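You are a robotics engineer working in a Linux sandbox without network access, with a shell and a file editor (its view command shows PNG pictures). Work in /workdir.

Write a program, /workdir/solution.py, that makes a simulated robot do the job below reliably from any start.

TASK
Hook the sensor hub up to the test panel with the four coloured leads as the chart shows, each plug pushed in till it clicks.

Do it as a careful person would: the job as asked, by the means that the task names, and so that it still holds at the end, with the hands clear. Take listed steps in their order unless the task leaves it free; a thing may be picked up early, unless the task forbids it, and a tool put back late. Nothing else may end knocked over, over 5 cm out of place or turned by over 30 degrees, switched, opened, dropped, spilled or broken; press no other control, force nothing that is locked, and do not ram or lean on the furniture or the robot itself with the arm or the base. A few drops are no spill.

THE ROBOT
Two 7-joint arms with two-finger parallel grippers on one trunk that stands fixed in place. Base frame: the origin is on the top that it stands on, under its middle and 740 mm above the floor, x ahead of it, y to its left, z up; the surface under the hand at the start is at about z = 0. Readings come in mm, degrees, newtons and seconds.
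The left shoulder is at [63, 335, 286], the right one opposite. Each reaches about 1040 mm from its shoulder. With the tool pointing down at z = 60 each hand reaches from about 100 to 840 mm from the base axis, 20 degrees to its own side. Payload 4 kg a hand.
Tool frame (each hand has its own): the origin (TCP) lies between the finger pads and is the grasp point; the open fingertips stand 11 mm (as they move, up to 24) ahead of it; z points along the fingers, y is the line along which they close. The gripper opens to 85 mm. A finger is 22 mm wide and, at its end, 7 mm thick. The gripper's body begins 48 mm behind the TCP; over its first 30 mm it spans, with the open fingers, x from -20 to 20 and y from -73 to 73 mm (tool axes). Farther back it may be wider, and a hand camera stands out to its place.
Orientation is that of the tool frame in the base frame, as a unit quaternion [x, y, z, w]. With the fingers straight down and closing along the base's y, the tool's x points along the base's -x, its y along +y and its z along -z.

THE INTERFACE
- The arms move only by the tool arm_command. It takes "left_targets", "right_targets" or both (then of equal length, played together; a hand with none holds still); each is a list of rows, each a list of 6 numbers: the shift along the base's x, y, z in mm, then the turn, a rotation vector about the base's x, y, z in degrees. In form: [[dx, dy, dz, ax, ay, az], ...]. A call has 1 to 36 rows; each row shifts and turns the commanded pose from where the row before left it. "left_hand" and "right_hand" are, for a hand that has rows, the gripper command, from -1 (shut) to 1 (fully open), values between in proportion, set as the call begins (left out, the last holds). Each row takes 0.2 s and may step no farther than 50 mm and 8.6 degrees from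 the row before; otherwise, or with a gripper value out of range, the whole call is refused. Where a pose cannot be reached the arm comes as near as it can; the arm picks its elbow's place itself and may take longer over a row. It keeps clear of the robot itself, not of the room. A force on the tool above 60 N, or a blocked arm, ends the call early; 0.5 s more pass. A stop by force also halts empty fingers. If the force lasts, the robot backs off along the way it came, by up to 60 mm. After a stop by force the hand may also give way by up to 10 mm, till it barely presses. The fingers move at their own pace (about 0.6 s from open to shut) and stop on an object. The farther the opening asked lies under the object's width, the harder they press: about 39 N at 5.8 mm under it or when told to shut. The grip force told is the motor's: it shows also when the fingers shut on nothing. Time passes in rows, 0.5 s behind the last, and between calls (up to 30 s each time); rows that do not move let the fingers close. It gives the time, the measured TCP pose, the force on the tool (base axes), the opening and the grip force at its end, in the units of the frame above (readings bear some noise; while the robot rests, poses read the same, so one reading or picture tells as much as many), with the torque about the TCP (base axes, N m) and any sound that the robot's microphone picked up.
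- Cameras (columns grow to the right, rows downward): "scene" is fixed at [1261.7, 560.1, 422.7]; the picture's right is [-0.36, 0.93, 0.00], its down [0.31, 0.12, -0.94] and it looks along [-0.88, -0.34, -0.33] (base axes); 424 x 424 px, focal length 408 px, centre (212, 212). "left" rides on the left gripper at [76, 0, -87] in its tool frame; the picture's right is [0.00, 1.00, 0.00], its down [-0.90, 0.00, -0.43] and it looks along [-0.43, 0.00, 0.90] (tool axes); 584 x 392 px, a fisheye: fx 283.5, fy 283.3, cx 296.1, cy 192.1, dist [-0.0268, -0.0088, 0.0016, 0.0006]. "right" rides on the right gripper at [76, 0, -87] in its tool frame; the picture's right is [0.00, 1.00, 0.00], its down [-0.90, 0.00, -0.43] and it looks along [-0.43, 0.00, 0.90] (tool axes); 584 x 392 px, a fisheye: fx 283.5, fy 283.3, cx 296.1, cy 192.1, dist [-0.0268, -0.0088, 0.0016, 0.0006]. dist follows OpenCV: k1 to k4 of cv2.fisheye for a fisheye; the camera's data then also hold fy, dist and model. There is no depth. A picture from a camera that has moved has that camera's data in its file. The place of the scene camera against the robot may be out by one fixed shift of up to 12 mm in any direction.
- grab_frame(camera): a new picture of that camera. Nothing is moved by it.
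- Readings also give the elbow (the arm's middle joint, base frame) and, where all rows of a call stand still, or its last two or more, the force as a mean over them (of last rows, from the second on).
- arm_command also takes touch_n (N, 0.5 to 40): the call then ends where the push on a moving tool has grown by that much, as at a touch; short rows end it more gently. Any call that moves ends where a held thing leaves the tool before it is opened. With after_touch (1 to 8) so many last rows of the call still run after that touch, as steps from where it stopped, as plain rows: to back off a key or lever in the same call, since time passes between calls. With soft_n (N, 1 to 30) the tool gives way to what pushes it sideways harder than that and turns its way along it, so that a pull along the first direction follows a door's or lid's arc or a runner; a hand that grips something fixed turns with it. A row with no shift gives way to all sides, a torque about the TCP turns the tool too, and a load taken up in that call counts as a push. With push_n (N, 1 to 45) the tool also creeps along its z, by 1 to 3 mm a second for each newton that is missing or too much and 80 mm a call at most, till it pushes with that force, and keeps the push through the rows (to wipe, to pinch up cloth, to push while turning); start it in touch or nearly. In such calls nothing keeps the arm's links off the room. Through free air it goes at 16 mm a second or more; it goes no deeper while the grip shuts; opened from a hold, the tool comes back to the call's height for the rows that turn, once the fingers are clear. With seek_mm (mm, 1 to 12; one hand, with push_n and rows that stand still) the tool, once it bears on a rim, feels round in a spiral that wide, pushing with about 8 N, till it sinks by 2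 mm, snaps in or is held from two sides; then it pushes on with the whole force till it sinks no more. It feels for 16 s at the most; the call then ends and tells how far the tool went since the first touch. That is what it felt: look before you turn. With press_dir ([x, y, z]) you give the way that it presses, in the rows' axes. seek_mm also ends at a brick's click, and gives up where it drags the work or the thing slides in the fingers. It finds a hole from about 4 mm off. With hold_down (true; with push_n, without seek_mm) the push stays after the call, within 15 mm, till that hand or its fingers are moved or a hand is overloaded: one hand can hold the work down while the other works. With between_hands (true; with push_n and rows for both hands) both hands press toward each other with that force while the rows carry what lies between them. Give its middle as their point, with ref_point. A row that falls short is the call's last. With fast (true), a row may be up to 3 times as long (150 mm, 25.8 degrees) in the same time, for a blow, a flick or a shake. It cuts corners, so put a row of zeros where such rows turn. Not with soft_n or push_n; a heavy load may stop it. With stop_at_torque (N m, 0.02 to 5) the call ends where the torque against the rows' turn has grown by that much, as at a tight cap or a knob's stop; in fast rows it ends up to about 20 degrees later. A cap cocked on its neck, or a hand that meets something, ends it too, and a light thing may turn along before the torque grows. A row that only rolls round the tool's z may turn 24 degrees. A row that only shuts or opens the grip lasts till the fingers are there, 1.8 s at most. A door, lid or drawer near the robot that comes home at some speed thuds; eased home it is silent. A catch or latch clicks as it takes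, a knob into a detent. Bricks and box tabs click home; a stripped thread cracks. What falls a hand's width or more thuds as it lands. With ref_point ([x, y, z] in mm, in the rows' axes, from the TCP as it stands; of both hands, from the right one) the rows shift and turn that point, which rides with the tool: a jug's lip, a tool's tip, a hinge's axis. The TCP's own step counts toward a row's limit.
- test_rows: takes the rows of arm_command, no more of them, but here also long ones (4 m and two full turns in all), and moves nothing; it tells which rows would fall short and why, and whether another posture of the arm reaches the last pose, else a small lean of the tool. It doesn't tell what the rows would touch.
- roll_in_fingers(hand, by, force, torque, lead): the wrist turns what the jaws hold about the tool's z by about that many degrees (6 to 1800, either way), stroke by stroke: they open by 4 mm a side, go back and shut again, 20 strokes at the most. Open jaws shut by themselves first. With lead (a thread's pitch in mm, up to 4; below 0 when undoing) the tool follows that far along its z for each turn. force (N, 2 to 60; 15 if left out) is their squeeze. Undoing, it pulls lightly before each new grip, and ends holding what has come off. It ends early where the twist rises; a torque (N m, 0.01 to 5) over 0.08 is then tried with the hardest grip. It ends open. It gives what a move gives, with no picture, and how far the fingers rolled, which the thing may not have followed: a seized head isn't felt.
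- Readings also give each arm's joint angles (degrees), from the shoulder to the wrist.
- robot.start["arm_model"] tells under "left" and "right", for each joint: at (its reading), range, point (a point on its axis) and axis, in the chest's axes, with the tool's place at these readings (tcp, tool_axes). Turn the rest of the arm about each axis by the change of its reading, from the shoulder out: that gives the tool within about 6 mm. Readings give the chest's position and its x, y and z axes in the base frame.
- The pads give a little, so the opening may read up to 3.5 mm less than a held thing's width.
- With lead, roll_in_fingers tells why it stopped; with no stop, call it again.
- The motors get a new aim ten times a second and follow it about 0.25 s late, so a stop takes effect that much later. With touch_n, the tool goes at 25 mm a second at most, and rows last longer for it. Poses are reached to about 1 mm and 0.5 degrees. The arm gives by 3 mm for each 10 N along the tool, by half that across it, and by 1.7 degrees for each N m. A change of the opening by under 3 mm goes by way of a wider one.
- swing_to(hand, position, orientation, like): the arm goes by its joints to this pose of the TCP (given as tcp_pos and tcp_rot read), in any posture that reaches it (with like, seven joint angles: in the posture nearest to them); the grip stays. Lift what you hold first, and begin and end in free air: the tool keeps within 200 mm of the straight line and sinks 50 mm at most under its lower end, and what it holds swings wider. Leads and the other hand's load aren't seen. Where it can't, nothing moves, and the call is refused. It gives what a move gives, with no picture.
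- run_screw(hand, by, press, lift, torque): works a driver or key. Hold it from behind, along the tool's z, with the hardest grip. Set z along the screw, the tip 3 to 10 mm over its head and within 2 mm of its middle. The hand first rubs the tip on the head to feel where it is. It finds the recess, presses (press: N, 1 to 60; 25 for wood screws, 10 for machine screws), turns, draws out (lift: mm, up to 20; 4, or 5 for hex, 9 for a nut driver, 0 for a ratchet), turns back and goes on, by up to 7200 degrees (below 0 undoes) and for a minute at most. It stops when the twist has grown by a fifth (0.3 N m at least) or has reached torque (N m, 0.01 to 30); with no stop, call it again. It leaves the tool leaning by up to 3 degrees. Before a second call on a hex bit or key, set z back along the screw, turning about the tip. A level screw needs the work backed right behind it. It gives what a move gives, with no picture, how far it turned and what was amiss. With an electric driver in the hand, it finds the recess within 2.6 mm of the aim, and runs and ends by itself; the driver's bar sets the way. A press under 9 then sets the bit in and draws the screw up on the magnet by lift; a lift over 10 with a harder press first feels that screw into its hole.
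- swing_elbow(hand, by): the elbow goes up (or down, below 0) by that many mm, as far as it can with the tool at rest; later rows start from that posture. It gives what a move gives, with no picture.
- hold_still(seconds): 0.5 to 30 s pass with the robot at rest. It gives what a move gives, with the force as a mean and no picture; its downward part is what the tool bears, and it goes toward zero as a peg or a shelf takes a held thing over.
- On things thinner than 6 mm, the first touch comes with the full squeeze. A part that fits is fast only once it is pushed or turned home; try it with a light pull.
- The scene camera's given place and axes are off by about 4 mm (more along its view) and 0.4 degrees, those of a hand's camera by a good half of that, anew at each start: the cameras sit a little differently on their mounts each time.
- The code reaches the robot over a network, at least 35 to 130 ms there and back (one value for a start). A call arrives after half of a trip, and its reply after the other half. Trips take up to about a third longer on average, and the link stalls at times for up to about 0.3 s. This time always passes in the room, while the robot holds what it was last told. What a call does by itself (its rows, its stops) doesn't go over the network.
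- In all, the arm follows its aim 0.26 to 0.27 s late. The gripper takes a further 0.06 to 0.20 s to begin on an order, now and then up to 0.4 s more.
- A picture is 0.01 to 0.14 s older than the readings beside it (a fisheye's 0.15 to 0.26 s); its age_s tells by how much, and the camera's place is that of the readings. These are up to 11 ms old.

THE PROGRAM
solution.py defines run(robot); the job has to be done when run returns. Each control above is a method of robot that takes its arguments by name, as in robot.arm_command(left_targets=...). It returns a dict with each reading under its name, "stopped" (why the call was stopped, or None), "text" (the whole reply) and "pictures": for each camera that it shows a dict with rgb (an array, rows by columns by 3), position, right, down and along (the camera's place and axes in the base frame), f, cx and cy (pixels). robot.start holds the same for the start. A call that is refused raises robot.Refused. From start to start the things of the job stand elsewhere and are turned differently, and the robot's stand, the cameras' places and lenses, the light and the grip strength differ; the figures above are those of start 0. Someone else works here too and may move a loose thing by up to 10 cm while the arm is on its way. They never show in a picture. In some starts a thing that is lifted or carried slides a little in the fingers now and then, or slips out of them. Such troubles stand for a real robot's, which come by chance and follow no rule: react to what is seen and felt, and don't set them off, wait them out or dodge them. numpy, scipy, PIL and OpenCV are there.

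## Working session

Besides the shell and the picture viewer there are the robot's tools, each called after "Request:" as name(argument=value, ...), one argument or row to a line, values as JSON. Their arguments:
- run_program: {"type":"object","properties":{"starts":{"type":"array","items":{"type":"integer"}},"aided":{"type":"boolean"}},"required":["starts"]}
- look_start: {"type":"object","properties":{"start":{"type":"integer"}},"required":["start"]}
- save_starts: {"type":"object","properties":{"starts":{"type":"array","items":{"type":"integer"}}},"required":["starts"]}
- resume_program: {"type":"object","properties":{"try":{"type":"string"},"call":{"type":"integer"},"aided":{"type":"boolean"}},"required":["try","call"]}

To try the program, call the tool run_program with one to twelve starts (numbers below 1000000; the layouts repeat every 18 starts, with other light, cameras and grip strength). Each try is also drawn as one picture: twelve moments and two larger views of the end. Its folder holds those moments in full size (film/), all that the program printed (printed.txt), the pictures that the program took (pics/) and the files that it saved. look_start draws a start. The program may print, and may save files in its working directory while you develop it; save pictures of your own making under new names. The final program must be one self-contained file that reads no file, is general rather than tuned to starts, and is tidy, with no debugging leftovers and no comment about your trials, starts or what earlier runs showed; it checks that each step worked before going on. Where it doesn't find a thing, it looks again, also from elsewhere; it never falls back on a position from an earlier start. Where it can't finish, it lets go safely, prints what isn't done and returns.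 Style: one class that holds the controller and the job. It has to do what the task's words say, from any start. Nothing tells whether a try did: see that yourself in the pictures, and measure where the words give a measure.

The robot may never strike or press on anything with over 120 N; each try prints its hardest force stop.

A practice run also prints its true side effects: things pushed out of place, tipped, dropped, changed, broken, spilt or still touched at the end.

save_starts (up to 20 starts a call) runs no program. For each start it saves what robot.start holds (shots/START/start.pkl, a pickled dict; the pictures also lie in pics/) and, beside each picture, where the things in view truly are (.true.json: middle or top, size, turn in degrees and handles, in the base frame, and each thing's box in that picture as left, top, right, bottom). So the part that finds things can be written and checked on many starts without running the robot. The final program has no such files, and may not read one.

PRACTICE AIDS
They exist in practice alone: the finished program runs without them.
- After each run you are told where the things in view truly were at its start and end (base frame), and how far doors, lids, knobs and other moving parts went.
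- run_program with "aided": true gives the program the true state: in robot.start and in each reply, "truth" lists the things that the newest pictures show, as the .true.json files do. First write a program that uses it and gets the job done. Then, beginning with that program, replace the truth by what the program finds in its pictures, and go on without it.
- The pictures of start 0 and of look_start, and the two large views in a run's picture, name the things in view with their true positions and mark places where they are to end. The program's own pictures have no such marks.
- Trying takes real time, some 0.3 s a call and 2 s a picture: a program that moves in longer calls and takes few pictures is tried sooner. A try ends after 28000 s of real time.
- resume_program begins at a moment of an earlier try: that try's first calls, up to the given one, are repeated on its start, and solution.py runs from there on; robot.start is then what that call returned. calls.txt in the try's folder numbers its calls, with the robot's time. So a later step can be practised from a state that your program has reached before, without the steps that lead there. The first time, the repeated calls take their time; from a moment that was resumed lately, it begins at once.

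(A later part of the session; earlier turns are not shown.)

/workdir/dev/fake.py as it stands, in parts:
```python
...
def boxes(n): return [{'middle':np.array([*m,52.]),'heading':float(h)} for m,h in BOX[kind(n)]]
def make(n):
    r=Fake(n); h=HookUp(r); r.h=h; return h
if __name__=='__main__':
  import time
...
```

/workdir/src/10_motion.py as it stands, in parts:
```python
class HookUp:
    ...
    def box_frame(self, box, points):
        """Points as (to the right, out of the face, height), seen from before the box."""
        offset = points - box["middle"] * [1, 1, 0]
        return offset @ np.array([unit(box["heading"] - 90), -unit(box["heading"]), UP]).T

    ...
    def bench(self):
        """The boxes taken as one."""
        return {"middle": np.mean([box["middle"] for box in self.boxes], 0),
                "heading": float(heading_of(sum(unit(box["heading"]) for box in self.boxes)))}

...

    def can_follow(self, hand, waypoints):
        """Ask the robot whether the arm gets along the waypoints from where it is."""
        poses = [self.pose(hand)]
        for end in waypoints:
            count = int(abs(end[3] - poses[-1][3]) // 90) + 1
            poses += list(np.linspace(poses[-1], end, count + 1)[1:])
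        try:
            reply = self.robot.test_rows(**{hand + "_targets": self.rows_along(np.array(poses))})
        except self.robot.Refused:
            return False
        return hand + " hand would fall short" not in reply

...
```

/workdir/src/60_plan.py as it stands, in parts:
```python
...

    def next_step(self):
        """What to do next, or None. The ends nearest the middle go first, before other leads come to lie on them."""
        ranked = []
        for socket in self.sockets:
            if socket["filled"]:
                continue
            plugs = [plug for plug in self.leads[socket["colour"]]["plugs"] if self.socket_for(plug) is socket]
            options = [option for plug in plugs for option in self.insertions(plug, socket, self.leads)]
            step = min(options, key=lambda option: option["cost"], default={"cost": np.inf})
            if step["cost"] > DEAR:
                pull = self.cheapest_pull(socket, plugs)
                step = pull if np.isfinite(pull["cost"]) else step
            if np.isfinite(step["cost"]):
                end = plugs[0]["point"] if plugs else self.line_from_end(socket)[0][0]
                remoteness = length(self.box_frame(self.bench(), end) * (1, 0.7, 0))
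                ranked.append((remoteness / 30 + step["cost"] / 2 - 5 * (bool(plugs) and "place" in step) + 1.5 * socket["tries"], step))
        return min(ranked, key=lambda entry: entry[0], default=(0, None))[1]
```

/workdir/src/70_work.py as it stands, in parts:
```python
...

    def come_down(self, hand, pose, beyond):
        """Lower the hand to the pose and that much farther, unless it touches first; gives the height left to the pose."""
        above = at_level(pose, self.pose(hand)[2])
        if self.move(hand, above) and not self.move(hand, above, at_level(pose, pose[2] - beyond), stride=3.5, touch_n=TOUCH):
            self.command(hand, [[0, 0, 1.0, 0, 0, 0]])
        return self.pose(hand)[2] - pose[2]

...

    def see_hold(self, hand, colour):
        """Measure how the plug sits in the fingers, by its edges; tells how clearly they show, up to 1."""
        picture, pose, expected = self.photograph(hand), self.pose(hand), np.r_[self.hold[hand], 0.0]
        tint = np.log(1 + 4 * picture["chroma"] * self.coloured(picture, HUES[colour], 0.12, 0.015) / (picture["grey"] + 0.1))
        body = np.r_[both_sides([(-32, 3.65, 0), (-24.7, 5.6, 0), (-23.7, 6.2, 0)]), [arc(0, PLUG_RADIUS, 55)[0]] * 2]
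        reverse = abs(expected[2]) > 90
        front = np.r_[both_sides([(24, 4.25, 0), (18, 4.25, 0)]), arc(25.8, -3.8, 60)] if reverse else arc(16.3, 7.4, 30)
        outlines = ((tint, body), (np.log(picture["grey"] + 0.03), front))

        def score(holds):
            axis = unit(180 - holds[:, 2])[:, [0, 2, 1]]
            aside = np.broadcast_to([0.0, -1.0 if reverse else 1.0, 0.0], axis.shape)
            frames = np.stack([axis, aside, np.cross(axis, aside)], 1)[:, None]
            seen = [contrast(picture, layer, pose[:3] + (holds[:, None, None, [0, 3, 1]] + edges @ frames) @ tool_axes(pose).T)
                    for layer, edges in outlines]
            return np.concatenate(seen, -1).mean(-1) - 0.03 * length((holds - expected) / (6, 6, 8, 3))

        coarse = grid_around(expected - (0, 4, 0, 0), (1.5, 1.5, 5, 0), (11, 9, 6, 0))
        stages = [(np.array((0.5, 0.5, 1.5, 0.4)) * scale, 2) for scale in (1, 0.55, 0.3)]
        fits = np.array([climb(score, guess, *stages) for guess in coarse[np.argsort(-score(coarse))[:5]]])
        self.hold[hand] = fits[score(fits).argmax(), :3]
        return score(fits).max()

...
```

Request:
run_program(
  starts=[0,1,3,4,5,9,11,12,13,14,16,17],
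  aided=true,
)

```text
start 0: the program ran to its end; ended at 614 s after 328 calls; force stops 0; side effects: none; picture: runs/011_start0/film.png
truly, at the start (base frame, mm): green lead middle [512.0, 121.0, 3.0]; green plug middle [316.0, -70.0, 8.0], turned 138.0 degrees; green plug middle [710.0, 311.0, 8.0], turned 138.0 degrees; yellow lead middle [358.0, 133.0, 3.0]; yellow plug middle [140.0, -43.0, 8.0], turned 133.0 degrees; yellow plug middle [575.0, 310.0, 8.0], turned 139.0 degrees; purple lead middle [444.0, 382.0, 3.0]; purple plug middle [233.0, 207.0, 8.0], turned -159.0 degrees; purple plug middle [656.0, 555.0, 8.0], turned 155.0 degrees; orange lead middle [283.0, 299.0, 3.0]; orange plug middle [59.0, 131.0, 8.0], turned 131.0 degrees; orange plug middle [506.0, 468.0, 8.0], turned 137.0 degrees; hook-up chart middle [241.0, 554.0, 133.0], turned 47.0 degrees
truly, at the end (base frame, mm): green lead middle [442.0, 266.0, 25.0]; green plug middle [243.0, 249.0, 53.0], turned -74.0 degrees; green plug middle [453.0, 458.0, 52.0], turned -169.0 degrees; yellow lead middle [368.0, 212.0, 23.0]; yellow plug middle [178.0, 184.0, 52.0], turned 42.0 degrees; yellow plug middle [420.0, 425.0, 52.0], turned 24.0 degrees; purple lead middle [431.0, 266.0, 38.0]; purple plug middle [277.0, 280.0, 53.0], turned -134.0 degrees; purple plug middle [388.0, 393.0, 52.0], turned -133.0 degrees; orange lead middle [331.0, 241.0, 21.0]; orange plug middle [211.0, 216.0, 53.0], turned 46.0 degrees; orange plug middle [356.0, 361.0, 53.0], turned -140.0 degrees; hook-up chart middle [241.0, 554.0, 133.0], turned 47.0 degrees
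faces fit by 0.88 and 0.91
box 0: [217.  243.2  52. ], heading 135.3, fit 0.87
box 1: [393.7 420.2  52. ], heading 135.4, fit 0.86
from the left, the hub takes yellow orange green purple and the panel orange purple yellow green
yellow clicked into the panel
orange clicked into the panel
purple clicked into the panel
orange clicked into the hub
purple clicked into the hub
yellow clicked into the hub
green clicked into the panel
green clicked into the hub
done: all four leads are plugged in at both ends

start 1: the program ran to its end; ended at 802 s after 536 calls; force stops 0; side effects: none; picture: runs/011_start1/film.png
truly, at the start (base frame, mm): green lead middle [395.0, 47.0, 4.0]; green plug middle [178.0, -101.0, 8.0], turned 147.0 degrees; green plug middle [647.0, 50.0, 8.0], turned 57.0 degrees; yellow lead middle [503.0, 97.0, 3.0]; yellow plug middle [294.0, -90.0, 8.0], turned 137.0 degrees; yellow plug middle [711.0, 284.0, 8.0], turned 147.0 degrees; purple lead middle [506.0, 216.0, 5.0]; purple plug middle [355.0, 1.0, 8.0], turned 160.0 degrees; purple plug middle [726.0, 373.0, 8.0], turned -58.0 degrees; orange lead middle [365.0, 183.0, 3.0]; orange plug middle [172.0, -20.0, 8.0], turned 143.0 degrees; orange plug middle [556.0, 388.0, 8.0], turned 154.0 degrees; hook-up chart middle [317.0, 483.0, 133.0], turned 39.0 degrees
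truly, at the end (base frame, mm): green lead middle [479.0, 184.0, 31.0]; green plug middle [314.0, 178.0, 52.0], turned -135.0 degrees; green plug middle [523.0, 387.0, 53.0], turned 40.0 degrees; yellow lead middle [458.0, 159.0, 24.0]; yellow plug middle [249.0, 113.0, 52.0], turned -140.0 degrees; yellow plug middle [491.0, 355.0, 52.0], turned 124.0 degrees; purple lead middle [479.0, 243.0, 30.0]; purple plug middle [347.0, 210.0, 52.0], turned -7.0 degrees; purple plug middle [459.0, 322.0, 53.0], turned 50.0 degrees; orange lead middle [469.0, 136.0, 27.0]; orange plug middle [282.0, 145.0, 52.0], turned -4.0 degrees; orange plug middle [426.0, 290.0, 52.0], turned 55.0 degrees; hook-up chart middle [317.0, 483.0, 133.0], turned 39.0 degrees
faces fit by 0.86 and 0.89
box 0: [287.7 172.7  52. ], heading 136.1, fit 0.89
box 1: [463.8 349.9  52. ], heading 135.6, fit 0.86
from the left, the hub takes yellow orange green purple and the panel orange purple yellow green
purple clicked into the hub
orange clicked into the panel
purple clicked into the panel
yellow clicked into the panel
orange clicked into the hub
yellow clicked into the hub
green clicked into the hub
green clicked into the panel
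done: all four leads are plugged in at both ends

start 3: the program ran to its end; ended at 1364 s after 636 calls; force stops 0; side effects: none; picture: runs/011_start3/film.png
truly, at the start (base frame, mm): green lead middle [379.0, -421.0, 3.0]; green plug middle [199.0, -214.0, 8.0], turned 44.0 degrees; green plug middle [556.0, -630.0, 8.0], turned 45.0 degrees; yellow lead middle [285.0, -391.0, 3.0]; yellow plug middle [92.0, -188.0, 8.0], turned 48.0 degrees; yellow plug middle [480.0, -592.0, 8.0], turned 54.0 degrees; purple lead middle [449.0, -321.0, 3.0]; purple plug middle [264.0, -119.0, 8.0], turned 114.0 degrees; purple plug middle [632.0, -525.0, 8.0], turned 67.0 degrees; orange lead middle [375.0, -288.0, 3.0]; orange plug middle [189.0, -80.0, 8.0], turned 46.0 degrees; orange plug middle [563.0, -496.0, 8.0], turned 52.0 degrees; hook-up chart middle [540.0, -81.0, 133.0], turned -45.0 degrees
truly, at the end (base frame, mm): green lead middle [342.0, -372.0, 24.0]; green plug middle [319.0, -173.0, 52.0], turned -40.0 degrees; green plug middle [529.0, -382.0, 52.0], turned -45.0 degrees; yellow lead middle [295.0, -303.0, 40.0]; yellow plug middle [255.0, -107.0, 52.0], turned 135.0 degrees; yellow plug middle [496.0, -349.0, 52.0], turned -131.0 degrees; purple lead middle [336.0, -376.0, 25.0]; purple plug middle [352.0, -205.0, 52.0], turned 135.0 degrees; purple plug middle [464.0, -317.0, 52.0], turned 136.0 degrees; orange lead middle [333.0, -269.0, 30.0]; orange plug middle [287.0, -140.0, 52.0], turned -130.0 degrees; orange plug middle [432.0, -284.0, 52.0], turned -44.0 degrees
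faces fit by 0.88 and 0.87
box 0: [ 314.2 -146.2   52. ], heading 45.6, fit 0.89
box 1: [ 491.1 -322.5   52. ], heading 45.5, fit 0.89
from the left, the hub takes yellow orange green purple and the panel orange purple yellow green
purple clicked into the hub
green clicked into the hub
orange clicked into the hub
orange clicked into the panel
yellow clicked into the panel
purple clicked into the panel
green clicked into the panel
yellow clicked into the hub
done: all four leads are plugged in at both ends

start 4: the program ran to its end; ended at 1781 s after 835 calls; force stops 0; side effects: none; picture: runs/011_start4/film.png
truly, at the start (base frame, mm): green lead middle [344.0, -482.0, 3.0]; green plug middle [138.0, -301.0, 8.0], turned 52.0 degrees; green plug middle [548.0, -665.0, 8.0], turned 53.0 degrees; yellow lead middle [224.0, -297.0, 3.0]; yellow plug middle [4.0, -123.0, 8.0], turned 56.0 degrees; yellow plug middle [444.0, -471.0, 8.0], turned 62.0 degrees; purple lead middle [282.0, -221.0, 4.0]; purple plug middle [77.0, -39.0, 8.0], turned -148.0 degrees; purple plug middle [494.0, -392.0, 8.0], turned -34.0 degrees; orange lead middle [387.0, -300.0, 3.0]; orange plug middle [216.0, -79.0, 8.0], turned 56.0 degrees; orange plug middle [559.0, -521.0, 8.0], turned 158.0 degrees; hook-up chart middle [596.0, -111.0, 133.0], turned -37.0 degrees
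truly, at the end (base frame, mm): green lead middle [341.0, -350.0, 41.0]; green plug middle [320.0, -172.0, 52.0], turned -44.0 degrees; green plug middle [529.0, -382.0, 52.0], turned 137.0 degrees; yellow lead middle [288.0, -313.0, 23.0]; yellow plug middle [255.0, -108.0, 52.0], turned -59.0 degrees; yellow plug middle [496.0, -349.0, 52.0], turned -43.0 degrees; purple lead middle [335.0, -335.0, 27.0]; purple plug middle [352.0, -206.0, 52.0], turned -41.0 degrees; purple plug middle [464.0, -317.0, 53.0], turned -45.0 degrees; orange lead middle [334.0, -326.0, 24.0]; orange plug middle [287.0, -141.0, 52.0], turned -16.0 degrees; orange plug middle [432.0, -284.0, 52.0], turned 130.0 degrees
faces fit by 0.88 and 0.90
box 0: [ 314.2 -146.4   52. ], heading 45.5, fit 0.90
box 1: [ 491.2 -322.7   52. ], heading 46.0, fit 0.86
from the left, the hub takes yellow orange green purple and the panel orange purple yellow green
yellow clicked into the panel
orange clicked into the hub
purple clicked into the hub
orange clicked into the panel
yellow clicked into the hub
green clicked into the panel
purple clicked into the panel
green clicked into the hub
done: all four leads are plugged in at both ends

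start 5: the program ran to its end; ended at 1456 s after 685 calls; force stops 0; side effects: none; picture: runs/011_start5/film.png
truly, at the start (base frame, mm): green lead middle [221.0, 323.0, 4.0]; green plug middle [447.0, 475.0, 8.0], turned -55.0 degrees; green plug middle [-15.0, 184.0, 8.0], turned 123.0 degrees; yellow lead middle [354.0, 430.0, 5.0]; yellow plug middle [566.0, 612.0, 8.0], turned 105.0 degrees; yellow plug middle [141.0, 247.0, 8.0], turned -135.0 degrees; purple lead middle [307.0, 368.0, 4.0]; purple plug middle [492.0, 569.0, 8.0], turned -128.0 degrees; purple plug middle [124.0, 164.0, 8.0], turned -39.0 degrees; orange lead middle [355.0, 290.0, 3.0]; orange plug middle [570.0, 469.0, 8.0], turned -46.0 degrees; orange plug middle [140.0, 110.0, 8.0], turned -40.0 degrees; hook-up chart middle [586.0, 66.0, 133.0], turned -137.0 degrees
truly, at the end (base frame, mm): green lead middle [245.0, 365.0, 12.0]; green plug middle [464.0, 317.0, 52.0], turned -161.0 degrees; green plug middle [42.0, 222.0, 8.0], turned -47.0 degrees; yellow lead middle [358.0, 337.0, 35.0]; yellow plug middle [529.0, 382.0, 52.0], turned -137.0 degrees; yellow plug middle [287.0, 140.0, 52.0], turned 45.0 degrees; purple lead middle [289.0, 333.0, 23.0]; purple plug middle [431.0, 284.0, 52.0], turned -135.0 degrees; purple plug middle [319.0, 173.0, 52.0], turned -167.0 degrees; orange lead middle [349.0, 289.0, 26.0]; orange plug middle [496.0, 349.0, 52.0], turned -87.0 degrees; orange plug middle [352.0, 205.0, 52.0], turned -135.0 degrees
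faces fit by 0.85 and 0.87
box 0: [490.6 322.   52. ], heading -44.9, fit 0.88
box 1: [314.  145.6  52. ], heading -45.4, fit 0.85
from the left, the hub takes yellow orange green purple and the panel orange purple yellow green
purple clicked into the panel
green clicked into the hub
purple clicked into the hub
orange clicked into the hub
orange clicked into the panel
yellow clicked into the hub
yellow clicked into the panel
not done: green into the panel

start 9: the program ran to its end; ended at 1419 s after 683 calls; force stops 0; side effects: none; picture: runs/011_start9/film.png
truly, at the start (base frame, mm): green lead middle [197.0, -302.0, 4.0]; green plug middle [-20.0, -136.0, 8.0], turned -115.0 degrees; green plug middle [399.0, -486.0, 8.0], turned 36.0 degrees; yellow lead middle [310.0, -434.0, 3.0]; yellow plug middle [127.0, -227.0, 8.0], turned -104.0 degrees; yellow plug middle [493.0, -644.0, 8.0], turned 28.0 degrees; purple lead middle [426.0, -324.0, 4.0]; purple plug middle [239.0, -127.0, 8.0], turned 41.0 degrees; purple plug middle [599.0, -537.0, 8.0], turned -138.0 degrees; orange lead middle [342.0, -194.0, 3.0]; orange plug middle [177.0, 27.0, 8.0], turned 27.0 degrees; orange plug middle [487.0, -425.0, 8.0], turned -135.0 degrees; hook-up chart middle [611.0, -157.0, 133.0], turned -52.0 degrees
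truly, at the end (base frame, mm): green lead middle [293.0, -354.0, 16.0]; green plug middle [62.0, -213.0, 8.0], turned 51.0 degrees; green plug middle [529.0, -382.0, 52.0], turned 135.0 degrees; yellow lead middle [300.0, -320.0, 26.0]; yellow plug middle [255.0, -108.0, 52.0], turned -45.0 degrees; yellow plug middle [496.0, -349.0, 52.0], turned -45.0 degrees; purple lead middle [362.0, -379.0, 27.0]; purple plug middle [352.0, -206.0, 52.0], turned -48.0 degrees; purple plug middle [464.0, -317.0, 53.0], turned -4.0 degrees; orange lead middle [264.0, -236.0, 27.0]; orange plug middle [286.0, -140.0, 53.0], turned -48.0 degrees; orange plug middle [431.0, -284.0, 52.0], turned -15.0 degrees
faces fit by 0.88 and 0.89
box 0: [ 312.9 -145.5   52. ], heading 44.6, fit 0.93
box 1: [ 491.7 -323.    52. ], heading 45.5, fit 0.88
from the left, the hub takes yellow orange green purple and the panel orange purple yellow green
purple clicked into the hub
orange clicked into the panel
yellow clicked into the hub
green clicked into the panel
yellow clicked into the panel
orange clicked into the hub
purple clicked into the panel
not done: green into the hub

start 11: the program ran to its end; ended at 818 s after 418 calls; force stops 0; side effects: none; picture: runs/011_start11/film.png
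truly, at the start (base frame, mm): green lead middle [186.0, -337.0, 3.0]; green plug middle [32.0, -111.0, 8.0], turned 37.0 degrees; green plug middle [338.0, -565.0, 8.0], turned 34.0 degrees; yellow lead middle [298.0, -438.0, 4.0]; yellow plug middle [108.0, -232.0, 9.0], turned -45.0 degrees; yellow plug middle [489.0, -642.0, 8.0], turned 40.0 degrees; purple lead middle [298.0, -234.0, 3.0]; purple plug middle [155.0, 0.0, 8.0], turned 167.0 degrees; purple plug middle [434.0, -473.0, 8.0], turned 48.0 degrees; orange lead middle [380.0, -375.0, 5.0]; orange plug middle [179.0, -194.0, 8.0], turned 37.0 degrees; orange plug middle [587.0, -549.0, 8.0], turned 34.0 degrees; hook-up chart middle [567.0, -96.0, 133.0], turned -41.0 degrees
truly, at the end (base frame, mm): green lead middle [367.0, -364.0, 31.0]; green plug middle [319.0, -173.0, 52.0], turned -78.0 degrees; green plug middle [529.0, -382.0, 52.0], turned -45.0 degrees; yellow lead middle [295.0, -307.0, 22.0]; yellow plug middle [255.0, -108.0, 52.0], turned -90.0 degrees; yellow plug middle [496.0, -349.0, 52.0], turned -52.0 degrees; purple lead middle [338.0, -311.0, 25.0]; purple plug middle [352.0, -205.0, 53.0], turned -51.0 degrees; purple plug middle [464.0, -317.0, 52.0], turned -87.0 degrees; orange lead middle [357.0, -313.0, 26.0]; orange plug middle [287.0, -140.0, 52.0], turned -43.0 degrees; orange plug middle [431.0, -284.0, 52.0], turned -45.0 degrees
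faces fit by 0.88 and 0.88
box 0: [ 314.6 -146.    52. ], heading 45.4, fit 0.93
box 1: [ 490.5 -322.4   52. ], heading 44.9, fit 0.87
from the left, the hub takes yellow orange green purple and the panel orange purple yellow green
purple clicked into the panel
orange clicked into the hub
purple clicked into the hub
orange clicked into the panel
green clicked into the hub
green clicked into the panel
yellow clicked into the hub
yellow clicked into the panel
done: all four leads are plugged in at both ends

start 12: the program ran to its end; ended at 1475 s after 694 calls; force stops 0; side effects: none; picture: runs/011_start12/film.png
truly, at the start (base frame, mm): green lead middle [176.0, -321.0, 3.0]; green plug middle [-40.0, -153.0, 8.0], turned 55.0 degrees; green plug middle [391.0, -490.0, 8.0], turned 56.0 degrees; yellow lead middle [263.0, -247.0, 4.0]; yellow plug middle [39.0, -79.0, 8.0], turned 79.0 degrees; yellow plug middle [488.0, -414.0, 9.0], turned -33.0 degrees; purple lead middle [420.0, -385.0, 3.0]; purple plug middle [269.0, -156.0, 8.0], turned 62.0 degrees; purple plug middle [568.0, -615.0, 8.0], turned 149.0 degrees; orange lead middle [373.0, -428.0, 3.0]; orange plug middle [214.0, -197.0, 8.0], turned -64.0 degrees; orange plug middle [534.0, -657.0, 8.0], turned 44.0 degrees; hook-up chart middle [531.0, -31.0, 133.0], turned -50.0 degrees
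truly, at the end (base frame, mm): green lead middle [381.0, -321.0, 57.0]; green plug middle [319.0, -173.0, 53.0], turned -47.0 degrees; green plug middle [527.0, -382.0, 52.0], turned 50.0 degrees; yellow lead middle [288.0, -309.0, 25.0]; yellow plug middle [255.0, -108.0, 52.0], turned 136.0 degrees; yellow plug middle [496.0, -350.0, 51.0], turned -26.0 degrees; purple lead middle [349.0, -358.0, 46.0]; purple plug middle [352.0, -206.0, 52.0], turned 134.0 degrees; purple plug middle [464.0, -317.0, 53.0], turned 143.0 degrees; orange lead middle [349.0, -328.0, 36.0]; orange plug middle [287.0, -141.0, 52.0], turned -35.0 degrees; orange plug middle [431.0, -285.0, 52.0], turned -44.0 degrees
faces fit by 0.88 and 0.86
box 0: [ 313.5 -145.8   52. ], heading 45.0, fit 0.90
box 1: [ 490.4 -323.    52. ], heading 45.5, fit 0.87
from the left, the hub takes yellow orange green purple and the panel orange purple yellow green
yellow clicked into the panel
orange clicked into the hub
green clicked into the panel
yellow clicked into the hub
orange clicked into the panel
purple clicked into the hub
purple clicked into the panel
green clicked into the hub
done: all four leads are plugged in at both ends

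start 13: the program ran to its end; ended at 640 s after 323 calls; force stops 0; side effects: none; picture: runs/011_start13/film.png
truly, at the start (base frame, mm): green lead middle [337.0, 410.0, 3.0]; green plug middle [497.0, 632.0, 8.0], turned -22.0 degrees; green plug middle [172.0, 191.0, 8.0], turned 3.0 degrees; yellow lead middle [157.0, 324.0, 3.0]; yellow plug middle [316.0, 555.0, 8.0], turned -30.0 degrees; yellow plug middle [0.0, 92.0, 8.0], turned -24.0 degrees; purple lead middle [263.0, 267.0, 3.0]; purple plug middle [441.0, 475.0, 8.0], turned 34.0 degrees; purple plug middle [84.0, 60.0, 8.0], turned -15.0 degrees; orange lead middle [391.0, 301.0, 3.0]; orange plug middle [577.0, 510.0, 8.0], turned -37.0 degrees; orange plug middle [205.0, 92.0, 8.0], turned -31.0 degrees; hook-up chart middle [604.0, 94.0, 133.0], turned -141.0 degrees
truly, at the end (base frame, mm): green lead middle [277.0, 306.0, 25.0]; green plug middle [464.0, 317.0, 53.0], turned -143.0 degrees; green plug middle [255.0, 108.0, 52.0], turned 87.0 degrees; yellow lead middle [323.0, 345.0, 21.0]; yellow plug middle [528.0, 382.0, 52.0], turned -34.0 degrees; yellow plug middle [287.0, 140.0, 52.0], turned -137.0 degrees; purple lead middle [270.0, 283.0, 29.0]; purple plug middle [431.0, 285.0, 52.0], turned 75.0 degrees; purple plug middle [319.0, 173.0, 53.0], turned -118.0 degrees; orange lead middle [360.0, 314.0, 24.0]; orange plug middle [496.0, 349.0, 52.0], turned -135.0 degrees; orange plug middle [352.0, 205.0, 52.0], turned -91.0 degrees
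faces fit by 0.84 and 0.82
box 0: [490.8 322.6  52. ], heading -45.3, fit 0.89
box 1: [314.2 145.2  52. ], heading -45.3, fit 0.89
from the left, the hub takes yellow orange green purple and the panel orange purple yellow green
purple clicked into the hub
green clicked into the panel
orange clicked into the panel
orange clicked into the hub
yellow clicked into the hub
yellow clicked into the panel
green clicked into the hub
purple clicked into the panel
done: all four leads are plugged in at both ends

start 14: the program ran to its end; ended at 593 s after 292 calls; force stops 0; side effects: none; picture: runs/011_start14/film.png
truly, at the start (base frame, mm): green lead middle [201.0, -329.0, 5.0]; green plug middle [53.0, -100.0, 8.0], turned 33.0 degrees; green plug middle [347.0, -558.0, 8.0], turned -144.0 degrees; yellow lead middle [205.0, -297.0, 6.0]; yellow plug middle [0.0, -125.0, 8.0], turned -152.0 degrees; yellow plug middle [438.0, -445.0, 8.0], turned 45.0 degrees; purple lead middle [378.0, -287.0, 3.0]; purple plug middle [174.0, -104.0, 8.0], turned 101.0 degrees; purple plug middle [581.0, -471.0, 8.0], turned 66.0 degrees; orange lead middle [416.0, -378.0, 3.0]; orange plug middle [216.0, -181.0, 8.0], turned 49.0 degrees; orange plug middle [616.0, -574.0, 8.0], turned 55.0 degrees; hook-up chart middle [624.0, -160.0, 133.0], turned -53.0 degrees
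truly, at the end (base frame, mm): green lead middle [322.0, -353.0, 26.0]; green plug middle [319.0, -173.0, 52.0], turned -63.0 degrees; green plug middle [528.0, -381.0, 52.0], turned -58.0 degrees; yellow lead middle [285.0, -306.0, 23.0]; yellow plug middle [255.0, -108.0, 52.0], turned -50.0 degrees; yellow plug middle [496.0, -349.0, 52.0], turned -64.0 degrees; purple lead middle [362.0, -296.0, 21.0]; purple plug middle [352.0, -205.0, 53.0], turned -116.0 degrees; purple plug middle [464.0, -317.0, 52.0], turned -44.0 degrees; orange lead middle [338.0, -322.0, 29.0]; orange plug middle [287.0, -140.0, 52.0], turned -36.0 degrees; orange plug middle [431.0, -284.0, 52.0], turned -45.0 degrees; hook-up chart middle [624.0, -160.0, 133.0], turned -53.0 degrees
faces fit by 0.89 and 0.90
box 0: [ 315.  -145.8   52. ], heading 45.5, fit 0.90
box 1: [ 490.9 -322.6   52. ], heading 45.2, fit 0.88
from the left, the hub takes yellow orange green purple and the panel orange purple yellow green
orange clicked into the hub
yellow clicked into the panel
purple clicked into the hub
purple clicked into the panel
green clicked into the panel
green clicked into the hub
orange clicked into the panel
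yellow clicked into the hub
done: all four leads are plugged in at both ends

start 16: the program ran to its end; ended at 1383 s after 634 calls; force stops 0; side effects: none; picture: runs/011_start16/film.png
truly, at the start (base frame, mm): green lead middle [287.0, -463.0, 3.0]; green plug middle [102.0, -261.0, 8.0], turned 46.0 degrees; green plug middle [470.0, -667.0, 8.0], turned 46.0 degrees; yellow lead middle [401.0, -362.0, 3.0]; yellow plug middle [181.0, -190.0, 8.0], turned 53.0 degrees; yellow plug middle [625.0, -530.0, 8.0], turned 52.0 degrees; purple lead middle [242.0, -274.0, 3.0]; purple plug middle [44.0, -85.0, 8.0], turned 98.0 degrees; purple plug middle [438.0, -466.0, 8.0], turned 63.0 degrees; orange lead middle [426.0, -357.0, 4.0]; orange plug middle [263.0, -132.0, 8.0], turned 36.0 degrees; orange plug middle [590.0, -578.0, 8.0], turned -127.0 degrees; hook-up chart middle [484.0, -27.0, 133.0], turned -41.0 degrees
truly, at the end (base frame, mm): green lead middle [351.0, -363.0, 41.0]; green plug middle [320.0, -173.0, 53.0], turned 132.0 degrees; green plug middle [529.0, -382.0, 52.0], turned 135.0 degrees; yellow lead middle [300.0, -320.0, 21.0]; yellow plug middle [255.0, -108.0, 52.0], turned 105.0 degrees; yellow plug middle [496.0, -349.0, 52.0], turned -46.0 degrees; purple lead middle [308.0, -356.0, 24.0]; purple plug middle [352.0, -205.0, 52.0], turned -48.0 degrees; purple plug middle [464.0, -317.0, 52.0], turned -87.0 degrees; orange lead middle [333.0, -331.0, 39.0]; orange plug middle [287.0, -140.0, 52.0], turned 135.0 degrees; orange plug middle [432.0, -285.0, 52.0], turned 137.0 degrees
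faces fit by 0.86 and 0.86
box 0: [ 313.8 -146.4   52. ], heading 45.5, fit 0.91
box 1: [ 491.3 -322.6   52. ], heading 45.3, fit 0.86
from the left, the hub takes yellow orange green purple and the panel orange purple yellow green
purple clicked into the panel
yellow clicked into the hub
yellow clicked into the panel
purple clicked into the hub
orange clicked into the panel
green clicked into the panel
orange clicked into the hub
green clicked into the hub
done: all four leads are plugged in at both ends

start 17: the program ran to its end; ended at 515 s after 290 calls; force stops 0; side effects: none; picture: runs/011_start17/film.png
truly, at the start (base frame, mm): green lead middle [595.0, 68.0, 3.0]; green plug middle [406.0, -130.0, 8.0], turned 140.0 degrees; green plug middle [786.0, 264.0, 8.0], turned 141.0 degrees; yellow lead middle [605.0, 165.0, 3.0]; yellow plug middle [377.0, 3.0, 8.0], turned 130.0 degrees; yellow plug middle [833.0, 328.0, 8.0], turned 136.0 degrees; purple lead middle [495.0, 142.0, 3.0]; purple plug middle [293.0, -44.0, 8.0], turned -156.0 degrees; purple plug middle [698.0, 326.0, 8.0], turned 158.0 degrees; orange lead middle [515.0, 304.0, 3.0]; orange plug middle [297.0, 127.0, 8.0], turned 134.0 degrees; orange plug middle [731.0, 482.0, 8.0], turned 139.0 degrees; hook-up chart middle [314.0, 493.0, 133.0], turned 37.0 degrees
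truly, at the end (base frame, mm): green lead middle [493.0, 198.0, 35.0]; green plug middle [314.0, 178.0, 52.0], turned -158.0 degrees; green plug middle [523.0, 387.0, 53.0], turned -133.0 degrees; yellow lead middle [455.0, 149.0, 24.0]; yellow plug middle [249.0, 113.0, 52.0], turned -87.0 degrees; yellow plug middle [491.0, 355.0, 52.0], turned 99.0 degrees; purple lead middle [496.0, 173.0, 23.0]; purple plug middle [347.0, 210.0, 52.0], turned -25.0 degrees; purple plug middle [459.0, 322.0, 53.0], turned 49.0 degrees; orange lead middle [468.0, 186.0, 29.0]; orange plug middle [282.0, 146.0, 52.0], turned 47.0 degrees; orange plug middle [426.0, 290.0, 53.0], turned 45.0 degrees; hook-up chart middle [314.0, 493.0, 133.0], turned 37.0 degrees
faces fit by 0.86 and 0.88
box 0: [287.3 172.3  52. ], heading 135.0, fit 0.87
box 1: [464.4 349.1  52. ], heading 135.0, fit 0.88
from the left, the hub takes yellow orange green purple and the panel orange purple yellow green
orange clicked into the hub
yellow clicked into the hub
purple clicked into the hub
green clicked into the hub
purple clicked into the panel
yellow clicked into the panel
green clicked into the panel
orange clicked into the panel
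done: all four leads are plugged in at both ends
```

```bash
cd /workdir/dev && cat > dg.py <<'E'
# digest: dg.py run [first last]
from fake import *
import re,pickle
def digest(run):
    n=int(run.split('start')[1]); h=make(n%18); h.boxes=boxes(n); b=h.bench()
    L=open(f'/workdir/runs/{run}/log.txt').read().split('\n'); steps=[]; cur=None; pic=0
    bc=lambda s:'%d,%d'%tuple(h.box_frame(b,np.array(eval(s)))[:2])
    for l in L:
        w=l.split()
        if len(w)<3: continue
        k=w[2]
        if k=='PIC':
            pic=int(w[3])
            if w[4]=='hover' and cur is not None: cur.append(f'h{pic}')
        elif k=='next_step':
            cur=[f'{float(w[0]):.0f}{w[1]} p{pic}']; steps.append(cur)
            if 'None' in l[:40]: cur.append('NONE'); continue
            cur.append(re.search(r'thing:{colour:(\w)',l)[1]+('P' if 'match:' in l else 'c')+re.search(r'socket:{box:(\d)',l)[1]+'('+bc(re.search(r'point:(\[.*?\])',l)[1])+')')
            m=re.search(r'place:(\[.*?\])',l)
            if m: cur.append('>('+bc(m[1])+')')
            p=eval(re.search(r'pose:(\[.*?\])',l)[1])
            cur.append(re.search(r'hand:(\w)',l)[1]+'%.1f'%float(re.search(r'cost:([\d.]+)',l)[1])+(f'/{p[4]:.0f}/{p[5]:.0f}' if p[4] or p[5] else ''))
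        elif cur is None: continue
        elif k=='hover':
            cur.append('NOHOVER' if '-> None' in l else 'c'+re.search(r'cost:([\d.]+)',l)[1][:-1])
        elif k=='route': cur.append('noroute')
        elif k=='can_follow': cur.append('cantfollow')
        elif k=='arrived': cur.append('notarrived')
        elif k=='come_down': cur.append('d%.0f'%float(w[4]))
        elif k=='pinch' and w[4]=='False': cur.append('NOPINCH')
        elif k=='carry': cur.append('CARRY!')
        elif k=='see_hold': cur.append(f's{pic}:'+w[6][1:]+str([round(x) for x in eval(re.search(r'(\[.*?\])',l)[1])]).replace(' ',''))
        elif k=='push_in': cur.append('IN' if w[4]=='True' else 'MISS')
        elif k=='pull': cur.append('pulled' if w[4]=='True' else 'NOPULL')
        elif k=='CMD':
            m=re.search(r'heard:(.*?)}',l)
            if m and 'snap' not in m[1]: cur.append('['+m[1][:20]+']')
            m=re.search(r'\] (?!None)([a-zA-Z].{10,40})',l)
            if m: cur.append('<'+m[1]+'>')
        elif k=='fit' and float(l.split(',')[-1].strip(') '))<0.7: cur.append('INSP'+w[3][0]+l.split('(')[-1])
    return steps
if __name__=='__main__':
    for run in sys.argv[1].split(','):
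        S=digest(run); print('==',run,len(S)); a,z=(int(x) for x in sys.argv[2:4]) if len(sys.argv)>2 else (0,99)
        for i,s in enumerate(S):
            if a<=i<=z and not (s[-1]=='IN' and len(s)<9 and len(sys.argv)<=2): print(i,' '.join(s))
E
python3 dg.py 011_start1,011_start3,011_start5,011_start9
```

```text
== 011_start1 28
0 37#30 p5 oc1(10,43) >(10,253) l5.6 h6 c0.8 d0 d2 pulled cantfollow cantfollow
1 88#55 p8 pc0(-92,121) >(117,121) l2.1 h9 c0.0 d0 d-1 pulled cantfollow
2 131#78 p11 pP0(-7,168) r0.4 h12 c0.0 d0 s13:.80[-10,17,0] <stopped in row 3 (right hand): it sank an> IN
3 195#110 p15 gP1(47,343) l0.3 cantfollow NOHOVER cantfollow cantfollow
4 204#121 p17 oP1(157,122) l3.5 h18 c3.5 d2 s19:.80[-5,17,-4] <stopped in row 3 (left hand): it sank and> IN cantfollow cantfollow cantfollow
5 247#150 p21 gP1(44,342) l0.3 cantfollow NOHOVER cantfollow cantfollow cantfollow cantfollow cantfollow
6 254#160 p22 yc0(63,206) >(105,248) l0.7 h23 c0.0 d0 d0 pulled cantfollow
7 290#183 p25 pP1(323,170) l0.0 h26 c0.0 d0 s27:.79[-10,16,-2] <stopped in row 3 (left hand): it sank and> IN cantfollow cantfollow cantfollow
8 338#213 p29 gP1(56,337) l0.3 cantfollow NOHOVER cantfollow cantfollow cantfollow cantfollow cantfollow
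9 345#223 p30 yc0(230,245) >(230,185) l0.7 h31 c0.0 d-1 d-1 pulled cantfollow
10 385#246 p33 yP1(293,192) l0.0 h34 c0.0 d-1 s35:.81[-8,15,1] <stopped in row 3 (left hand): it sank and> IN cantfollow cantfollow cantfollow
11 440#276 p37 oP0(-294,94) l3.5 cantfollow NOHOVER cantfollow cantfollow cantfollow cantfollow cantfollow
12 447#286 p38 yP0(-252,195) l0.0 cantfollow NOHOVER cantfollow
13 459#296 p40 gP1(55,335) l0.3 cantfollow NOHOVER cantfollow cantfollow
14 466#307 p42 gP0(-397,104) l0.0 cantfollow NOHOVER cantfollow cantfollow cantfollow
15 476#319 p44 oP0(-295,93) r6.4 h45 c6.0 d1 s46:.84[-9,21,1] <stopped in row 3 (right hand): it sank an> IN
16 538#350 p48 yP0(-253,194) l0.0 cantfollow NOHOVER cantfollow cantfollow
17 551#361 p50 gP1(56,337) l0.3 cantfollow NOHOVER cantfollow cantfollow cantfollow cantfollow cantfollow
18 557#371 p51 NONE
19 566#379 p53 gP0(-395,104) l0.0 cantfollow NOHOVER cantfollow cantfollow cantfollow cantfollow cantfollow
20 572#389 p54 yP0(-252,195) r2.9 h55 c2.5 d0 s56:.80[-8,14,2] <stopped in row 3 (right hand): it sank an> IN
21 633#421 p58 gP1(60,338) l0.3 cantfollow NOHOVER cantfollow cantfollow
22 641#432 p60 gP0(-397,105) l0.0 cantfollow NOHOVER cantfollow cantfollow cantfollow cantfollow cantfollow
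23 647#442 p61 NONE cantfollow cantfollow cantfollow cantfollow
24 656#454 p63 gc0(-200,122) >(-158,165) l0.7 cantfollow NOHOVER cantfollow
25 665#464 p65 gP1(57,336) l4.0 cantfollow NOHOVER cantfollow cantfollow
26 674#475 p67 gP0(-397,105) r3.6/15/0 h68 c3.1 d0 s69:.82[-9,16,0] <stopped in row 3 (right hand): it sank an> IN
27 747#507 p71 gP1(65,308) l0.0 h72 c0.0 d0 s73:.80[-10,17,-1] <stopped in row 3 (left hand): it sank and> IN
== 011_start3 29
0 63#33 p5 pc0(269,39) >(349,233) r9.4 h6 c0.3 d5 NOPINCH NOPULL
1 106#55 p8 pc0(221,40) >(301,234) r7.0/15/0 h9 c1.4 d0 d1 pulled
2 171#83 p11 pP0(-43,43) l0.9 h12 c4.3 d-1 s13:.81[-17,20,0] <stopped in row 3 (left hand): it sank and> IN
3 220#112 p15 gP0(-158,129) l0.4 h16 c0.0 d0 s17:.81[-10,16,-1] <stopped in row 3 (left hand): it sank and> IN
4 290#145 p19 oP0(-261,41) l0.9 h20 c0.4 d0 s21:.84[-8,15,1] <stopped in row 3 (left hand): it sank and> IN
5 349#178 p23 oP1(290,79) r0.3 h24 c0.3 d0 s25:.86[9,17,-182] <stopped in row 3 (right hand): it sank an> IN
6 402#205 p27 yP0(-254,187) l1.9/0/12 noroute NOHOVER
7 433#219 p29 yP1(306,199) r0.3 h30 c0.3 d0 s31:.79[8,18,177] <stopped in row 3 (right hand): it sank an> IN
8 488#246 p33 yP0(-247,190) l1.9/0/12 noroute NOHOVER
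9 522#260 p35 pP1(406,145) r1.4 h36 c0.3 d0 s37:.74[9,17,178] <stopped in row 3 (right hand): it sank an> IN
10 579#287 p39 gP1(362,175) r0.3 h40 c0.3 d0 s41:.81[9,17,178] <stopped in row 3 (right hand): it sank an> IN
11 635#315 p43 yP0(-247,189) l1.9/0/12 noroute NOHOVER
12 669#329 p45 yP0(-247,189) l6.7/0/-12 noroute NOHOVER
13 698#342 p47 yP0(-247,189) >(-247,129) l6.8/15/0 noroute NOHOVER
14 729#356 p49 yc0(-170,186) >(-170,126) l3.5/15/0 noroute NOHOVER
15 760#370 p51 yP0(-247,189) >(-247,129) l11.8/15/0 noroute NOHOVER
16 788#384 p53 yP0(-247,189) >(-247,129) l14.7/0/12 noroute NOHOVER
17 819#398 p55 yc0(-95,181) >(-24,111) l4.0 noroute NOHOVER
18 854#412 p57 yc0(-59,186) >(-82,131) l4.8 noroute NOHOVER
19 886#426 p59 yP0(-247,188) >(-247,129) l19.2/15/0 noroute NOHOVER
20 916#440 p61 yP0(-247,189) >(-247,129) l22.2/0/12 noroute NOHOVER
21 948#454 p63 yc0(-49,188) >(-72,133) l8.3 noroute NOHOVER
22 985#468 p65 yc0(3,200) >(142,142) r5.0/15/0 h66 c1.4 d1 d3 pulled
23 1034#491 p68 yP0(-38,196) l7.7 noroute NOHOVER
24 1063#503 p70 yc0(105,292) >(299,212) r1.9 h71 c0.2 d0 d1 pulled
25 1120#528 p73 yc0(162,213) >(222,213) r1.4 h74 c0.3 d0 d2 pulled
26 1181#556 p76 yP0(150,216) >(210,216) r0.7 h77 c0.0 d0 d0 pulled
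27 1233#581 p79 yP0(142,256) >(201,256) r0.3 h80 c0.0 d0 d1 pulled
28 1287#605 p82 yP0(177,251) r5.1/-15/-12 h83 c5.0 d-0 s84:.84[-12,18,-13] <stopped in row 3 (right hand): it sank an> IN
== 011_start5 40
0 63#35 p5 yP1(175,193) r1.9/0/-12 noroute NOHOVER
1 80#45 p7 pP1(246,147) r0.4 h8 c0.0 d0 s9:.81[-8,17,0] <stopped in row 3 (right hand): it sank an> IN
2 159#78 p11 gP0(-200,136) l0.3 h12 c0.3 d0 s13:.75[11,17,175] <stopped in row 3 (left hand): it sank and> IN
3 213#108 p15 yc1(-254,159) >(-325,88) l6.7 h16 c0.3 d0 d1 pulled
4 266#133 p18 yP1(92,186) r0.4 noroute NOHOVER
5 287#143 p20 pP0(-219,184) l0.3 h21 c0.3 d1 s22:.71[10,17,-182] <stopped in row 3 (left hand): it sank and> IN
6 347#173 p24 oP1(273,97) r0.0 h25 NOHOVER
7 371#188 p27 oP0(-283,46) l0.3 h28 c0.3 d0 s29:.81[9,17,177] <stopped in row 3 (left hand): it sank and> IN
8 425#218 p31 oP1(266,104) r0.0 h32 c0.0 d0 s33:.75[-5,13,2] <stopped in row 3 (right hand): it sank an> IN
9 485#248 p35 yP1(95,186) r3.9 noroute NOHOVER
10 501#258 p37 gP1(322,253) r2.2/-15/0 noroute NOHOVER
11 522#268 p39 yP1(98,183) r5.4 noroute NOHOVER
12 551#279 p41 yc1(-128,135) >(-338,135) l3.6 h42 c0.3 d0 d-2 pulled
13 609#305 p44 gP1(264,246) >(158,140) r3.7/15/12 noroute NOHOVER
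14 630#316 p46 yP1(-118,183) >(-161,140) l0.3 h47 c0.0 d0 d-1 pulled
15 672#338 p49 gP1(264,246) >(70,166) r9.1/15/12 noroute NOHOVER
16 700#351 p51 yP0(-468,125) l0.7 h52 c0.3 d0 s53:.76[11,18,-183] <stopped in row 3 (left hand): it sank and> IN
17 771#384 p55 yP1(-145,118) >(-168,174) l0.7 h56 c0.0 d0 d1 pulled cantfollow
18 823#410 p58 gP1(265,247) >(70,166) r4.1/15/12 noroute NOHOVER
19 847#420 p60 yP1(-166,176) >(-208,134) l0.3 h61 c0.0 d-0 d1 pulled
20 901#443 p63 yP1(-206,134) l3.5/15/12 h64 NOHOVER
21 929#458 p66 gP1(264,246) >(158,140) r8.7/15/12 noroute NOHOVER
22 950#469 p68 gP1(268,243) >(291,188) r13.2/15/0 noroute NOHOVER
23 969#479 p70 gP1(264,247) >(70,166) r19.0/15/12 noroute NOHOVER
24 998#492 p72 yP1(-206,133) l7.6/-15/-12 h73 c7.2 d-0 s74:.84[-13,18,-15] <stopped in row 3 (left hand): it sank and> IN
25 1096#528 p76 gP1(264,246) >(157,140) r4.0/15/12 noroute NOHOVER
26 1115#538 p78 gP1(264,246) >(70,166) r9.1/15/12 noroute NOHOVER
27 1137#548 p80 gP1(264,246) >(70,166) r14.1/15/12 noroute NOHOVER
28 1166#559 p82 NONE
29 1198#573 p84 gP1(264,246) >(158,140) r19.1/15/12 noroute NOHOVER
30 1219#583 p86 gP1(265,246) >(70,166) r24.0/15/12 noroute NOHOVER
31 1240#593 p88 gP1(264,246) >(70,166) r29.0/15/12 noroute NOHOVER
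32 1270#604 p90 NONE
33 1302#618 p92 gP1(264,246) >(158,140) r34.1/15/12 noroute NOHOVER
34 1322#628 p94 gP1(264,246) >(70,166) r39.1/15/12 noroute NOHOVER
35 1346#638 p96 gP1(264,246) >(70,166) r44.1/15/12 noroute NOHOVER
36 1375#649 p98 NONE
37 1406#663 p100 gP1(264,246) >(158,140) r49.1/15/12 noroute NOHOVER
38 1425#673 p102 gP1(265,246) >(71,166) r54.1/15/12 noroute NOHOVER
39 1448#683 p104 gP1(264,246) >(70,166) r59.0/15/12 noroute NOHOVER
== 011_start9 40
0 66#37 p5 pc0(260,64) >(408,212) r8.0 h6 c0.3 d0 d-0 pulled
1 125#62 p8 pP0(-22,65) l0.4 noroute NOHOVER
2 157#74 p10 yc0(120,212) >(314,292) r2.7 h11 c0.3 d0 d1 pulled
3 211#97 p13 pP0(-17,67) r4.2 h14 c4.2 d0 s15:.74[-3,17,-1] <stopped in row 3 (right hand): it sank an> IN
4 282#131 p17 oP1(194,75) r0.8 h18 c0.9 d0 s19:.83[10,17,179] <stopped in row 3 (right hand): it sank an> IN
5 332#161 p21 yP0(0,214) l5.1/-15/0 h22 c5.1 d1 s23:.86[-11,20,-13] <stopped in row 3 (left hand): it sank and> IN
6 388#190 p25 gP1(141,196) r3.8 h26 c3.8 d-1 s27:.83[9,22,178] <stopped in row 3 (right hand): it sank an> IN
7 436#219 p29 gP0(-258,227) >(-258,127) l2.2/15/0 noroute NOHOVER
8 456#230 p31 gc0(-52,188) >(-191,131) l2.7 noroute NOHOVER
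9 482#242 p33 yP1(271,229) r0.3 h34 c0.3 d0 s35:.86[11,18,-182] <stopped in row 3 (right hand): it sank an> IN
10 538#272 p37 gP0(-258,227) >(-258,127) l2.2/15/0 noroute NOHOVER
11 559#283 p39 oP0(-350,-18) l0.4 h40 c0.0 d0 s41:.81[-11,16,0] <stopped in row 3 (left hand): it sank and> IN
12 632#316 p43 gP0(-258,227) >(-258,127) l2.6/15/0 noroute NOHOVER
13 661#330 p45 pP1(402,198) r0.3 h46 c0.3 d0 s47:.67[9,16,179] <stopped in row 3 (right hand): it sank an> IN
14 724#360 p49 gP0(-258,227) >(-258,127) l2.2/15/0 noroute NOHOVER
15 744#371 p51 gP0(-255,224) >(-255,124) l7.5/15/0 noroute NOHOVER
16 771#383 p53 gP0(-256,226) >(-62,146) l9.6/-15/12 noroute NOHOVER
17 792#393 p55 gP0(-257,223) >(-63,143) l14.3/-15/12 noroute NOHOVER
18 821#407 p57 gc0(-83,191) >(-83,131) l6.2 noroute NOHOVER
19 852#421 p59 gP0(-256,225) >(-256,125) l17.6/15/0 noroute NOHOVER
20 884#435 p61 gP0(-256,225) >(-62,145) l22.1/-15/12 noroute NOHOVER
21 906#445 p63 gP0(-258,223) >(-258,123) l24.8/15/0 noroute NOHOVER
22 936#459 p65 gc0(-137,202) >(-137,142) l7.2/15/0 noroute NOHOVER
23 966#473 p67 gP0(-256,225) >(-62,145) l29.6/-15/12 noroute NOHOVER
24 997#487 p69 gP0(-256,225) >(-256,125) l32.6/15/0 noroute NOHOVER
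25 1018#497 p71 gP0(-258,223) >(-64,143) l36.8/-15/12 noroute NOHOVER
26 1047#511 p73 gc0(-92,194) >(13,88) l11.3 noroute NOHOVER
27 1079#525 p75 gP0(-256,225) >(-256,125) l40.1/15/0 noroute NOHOVER
28 1109#539 p77 gP0(-256,225) >(-62,145) l44.6/-15/12 noroute NOHOVER
29 1129#549 p79 gP0(-258,223) >(-258,123) l47.3/15/0 noroute NOHOVER
30 1158#563 p81 gc0(-140,202) >(-140,142) l12.1/15/0 noroute NOHOVER
31 1188#577 p83 gP0(-256,226) >(-62,145) l52.1/-15/12 noroute NOHOVER
32 1220#591 p85 gP0(-256,225) >(-256,125) l55.1/15/0 noroute NOHOVER
33 1240#601 p87 gP0(-258,223) >(-63,143) l59.3/-15/12 noroute NOHOVER
34 1269#615 p89 gc0(-94,194) >(12,88) l16.6 noroute NOHOVER
35 1300#629 p91 gP0(-257,226) >(-257,126) l62.6/15/0 noroute NOHOVER
36 1331#643 p93 gP0(-256,225) >(-62,145) l67.1/-15/12 noroute NOHOVER
37 1352#653 p95 gP0(-258,223) >(-258,123) l69.8/15/0 noroute NOHOVER
38 1381#667 p97 gc0(-89,192) >(16,86) l21.1 noroute NOHOVER
39 1413#681 p99 gP0(-256,225) >(-62,145) l74.6/-15/12 noroute NOHOVER
```

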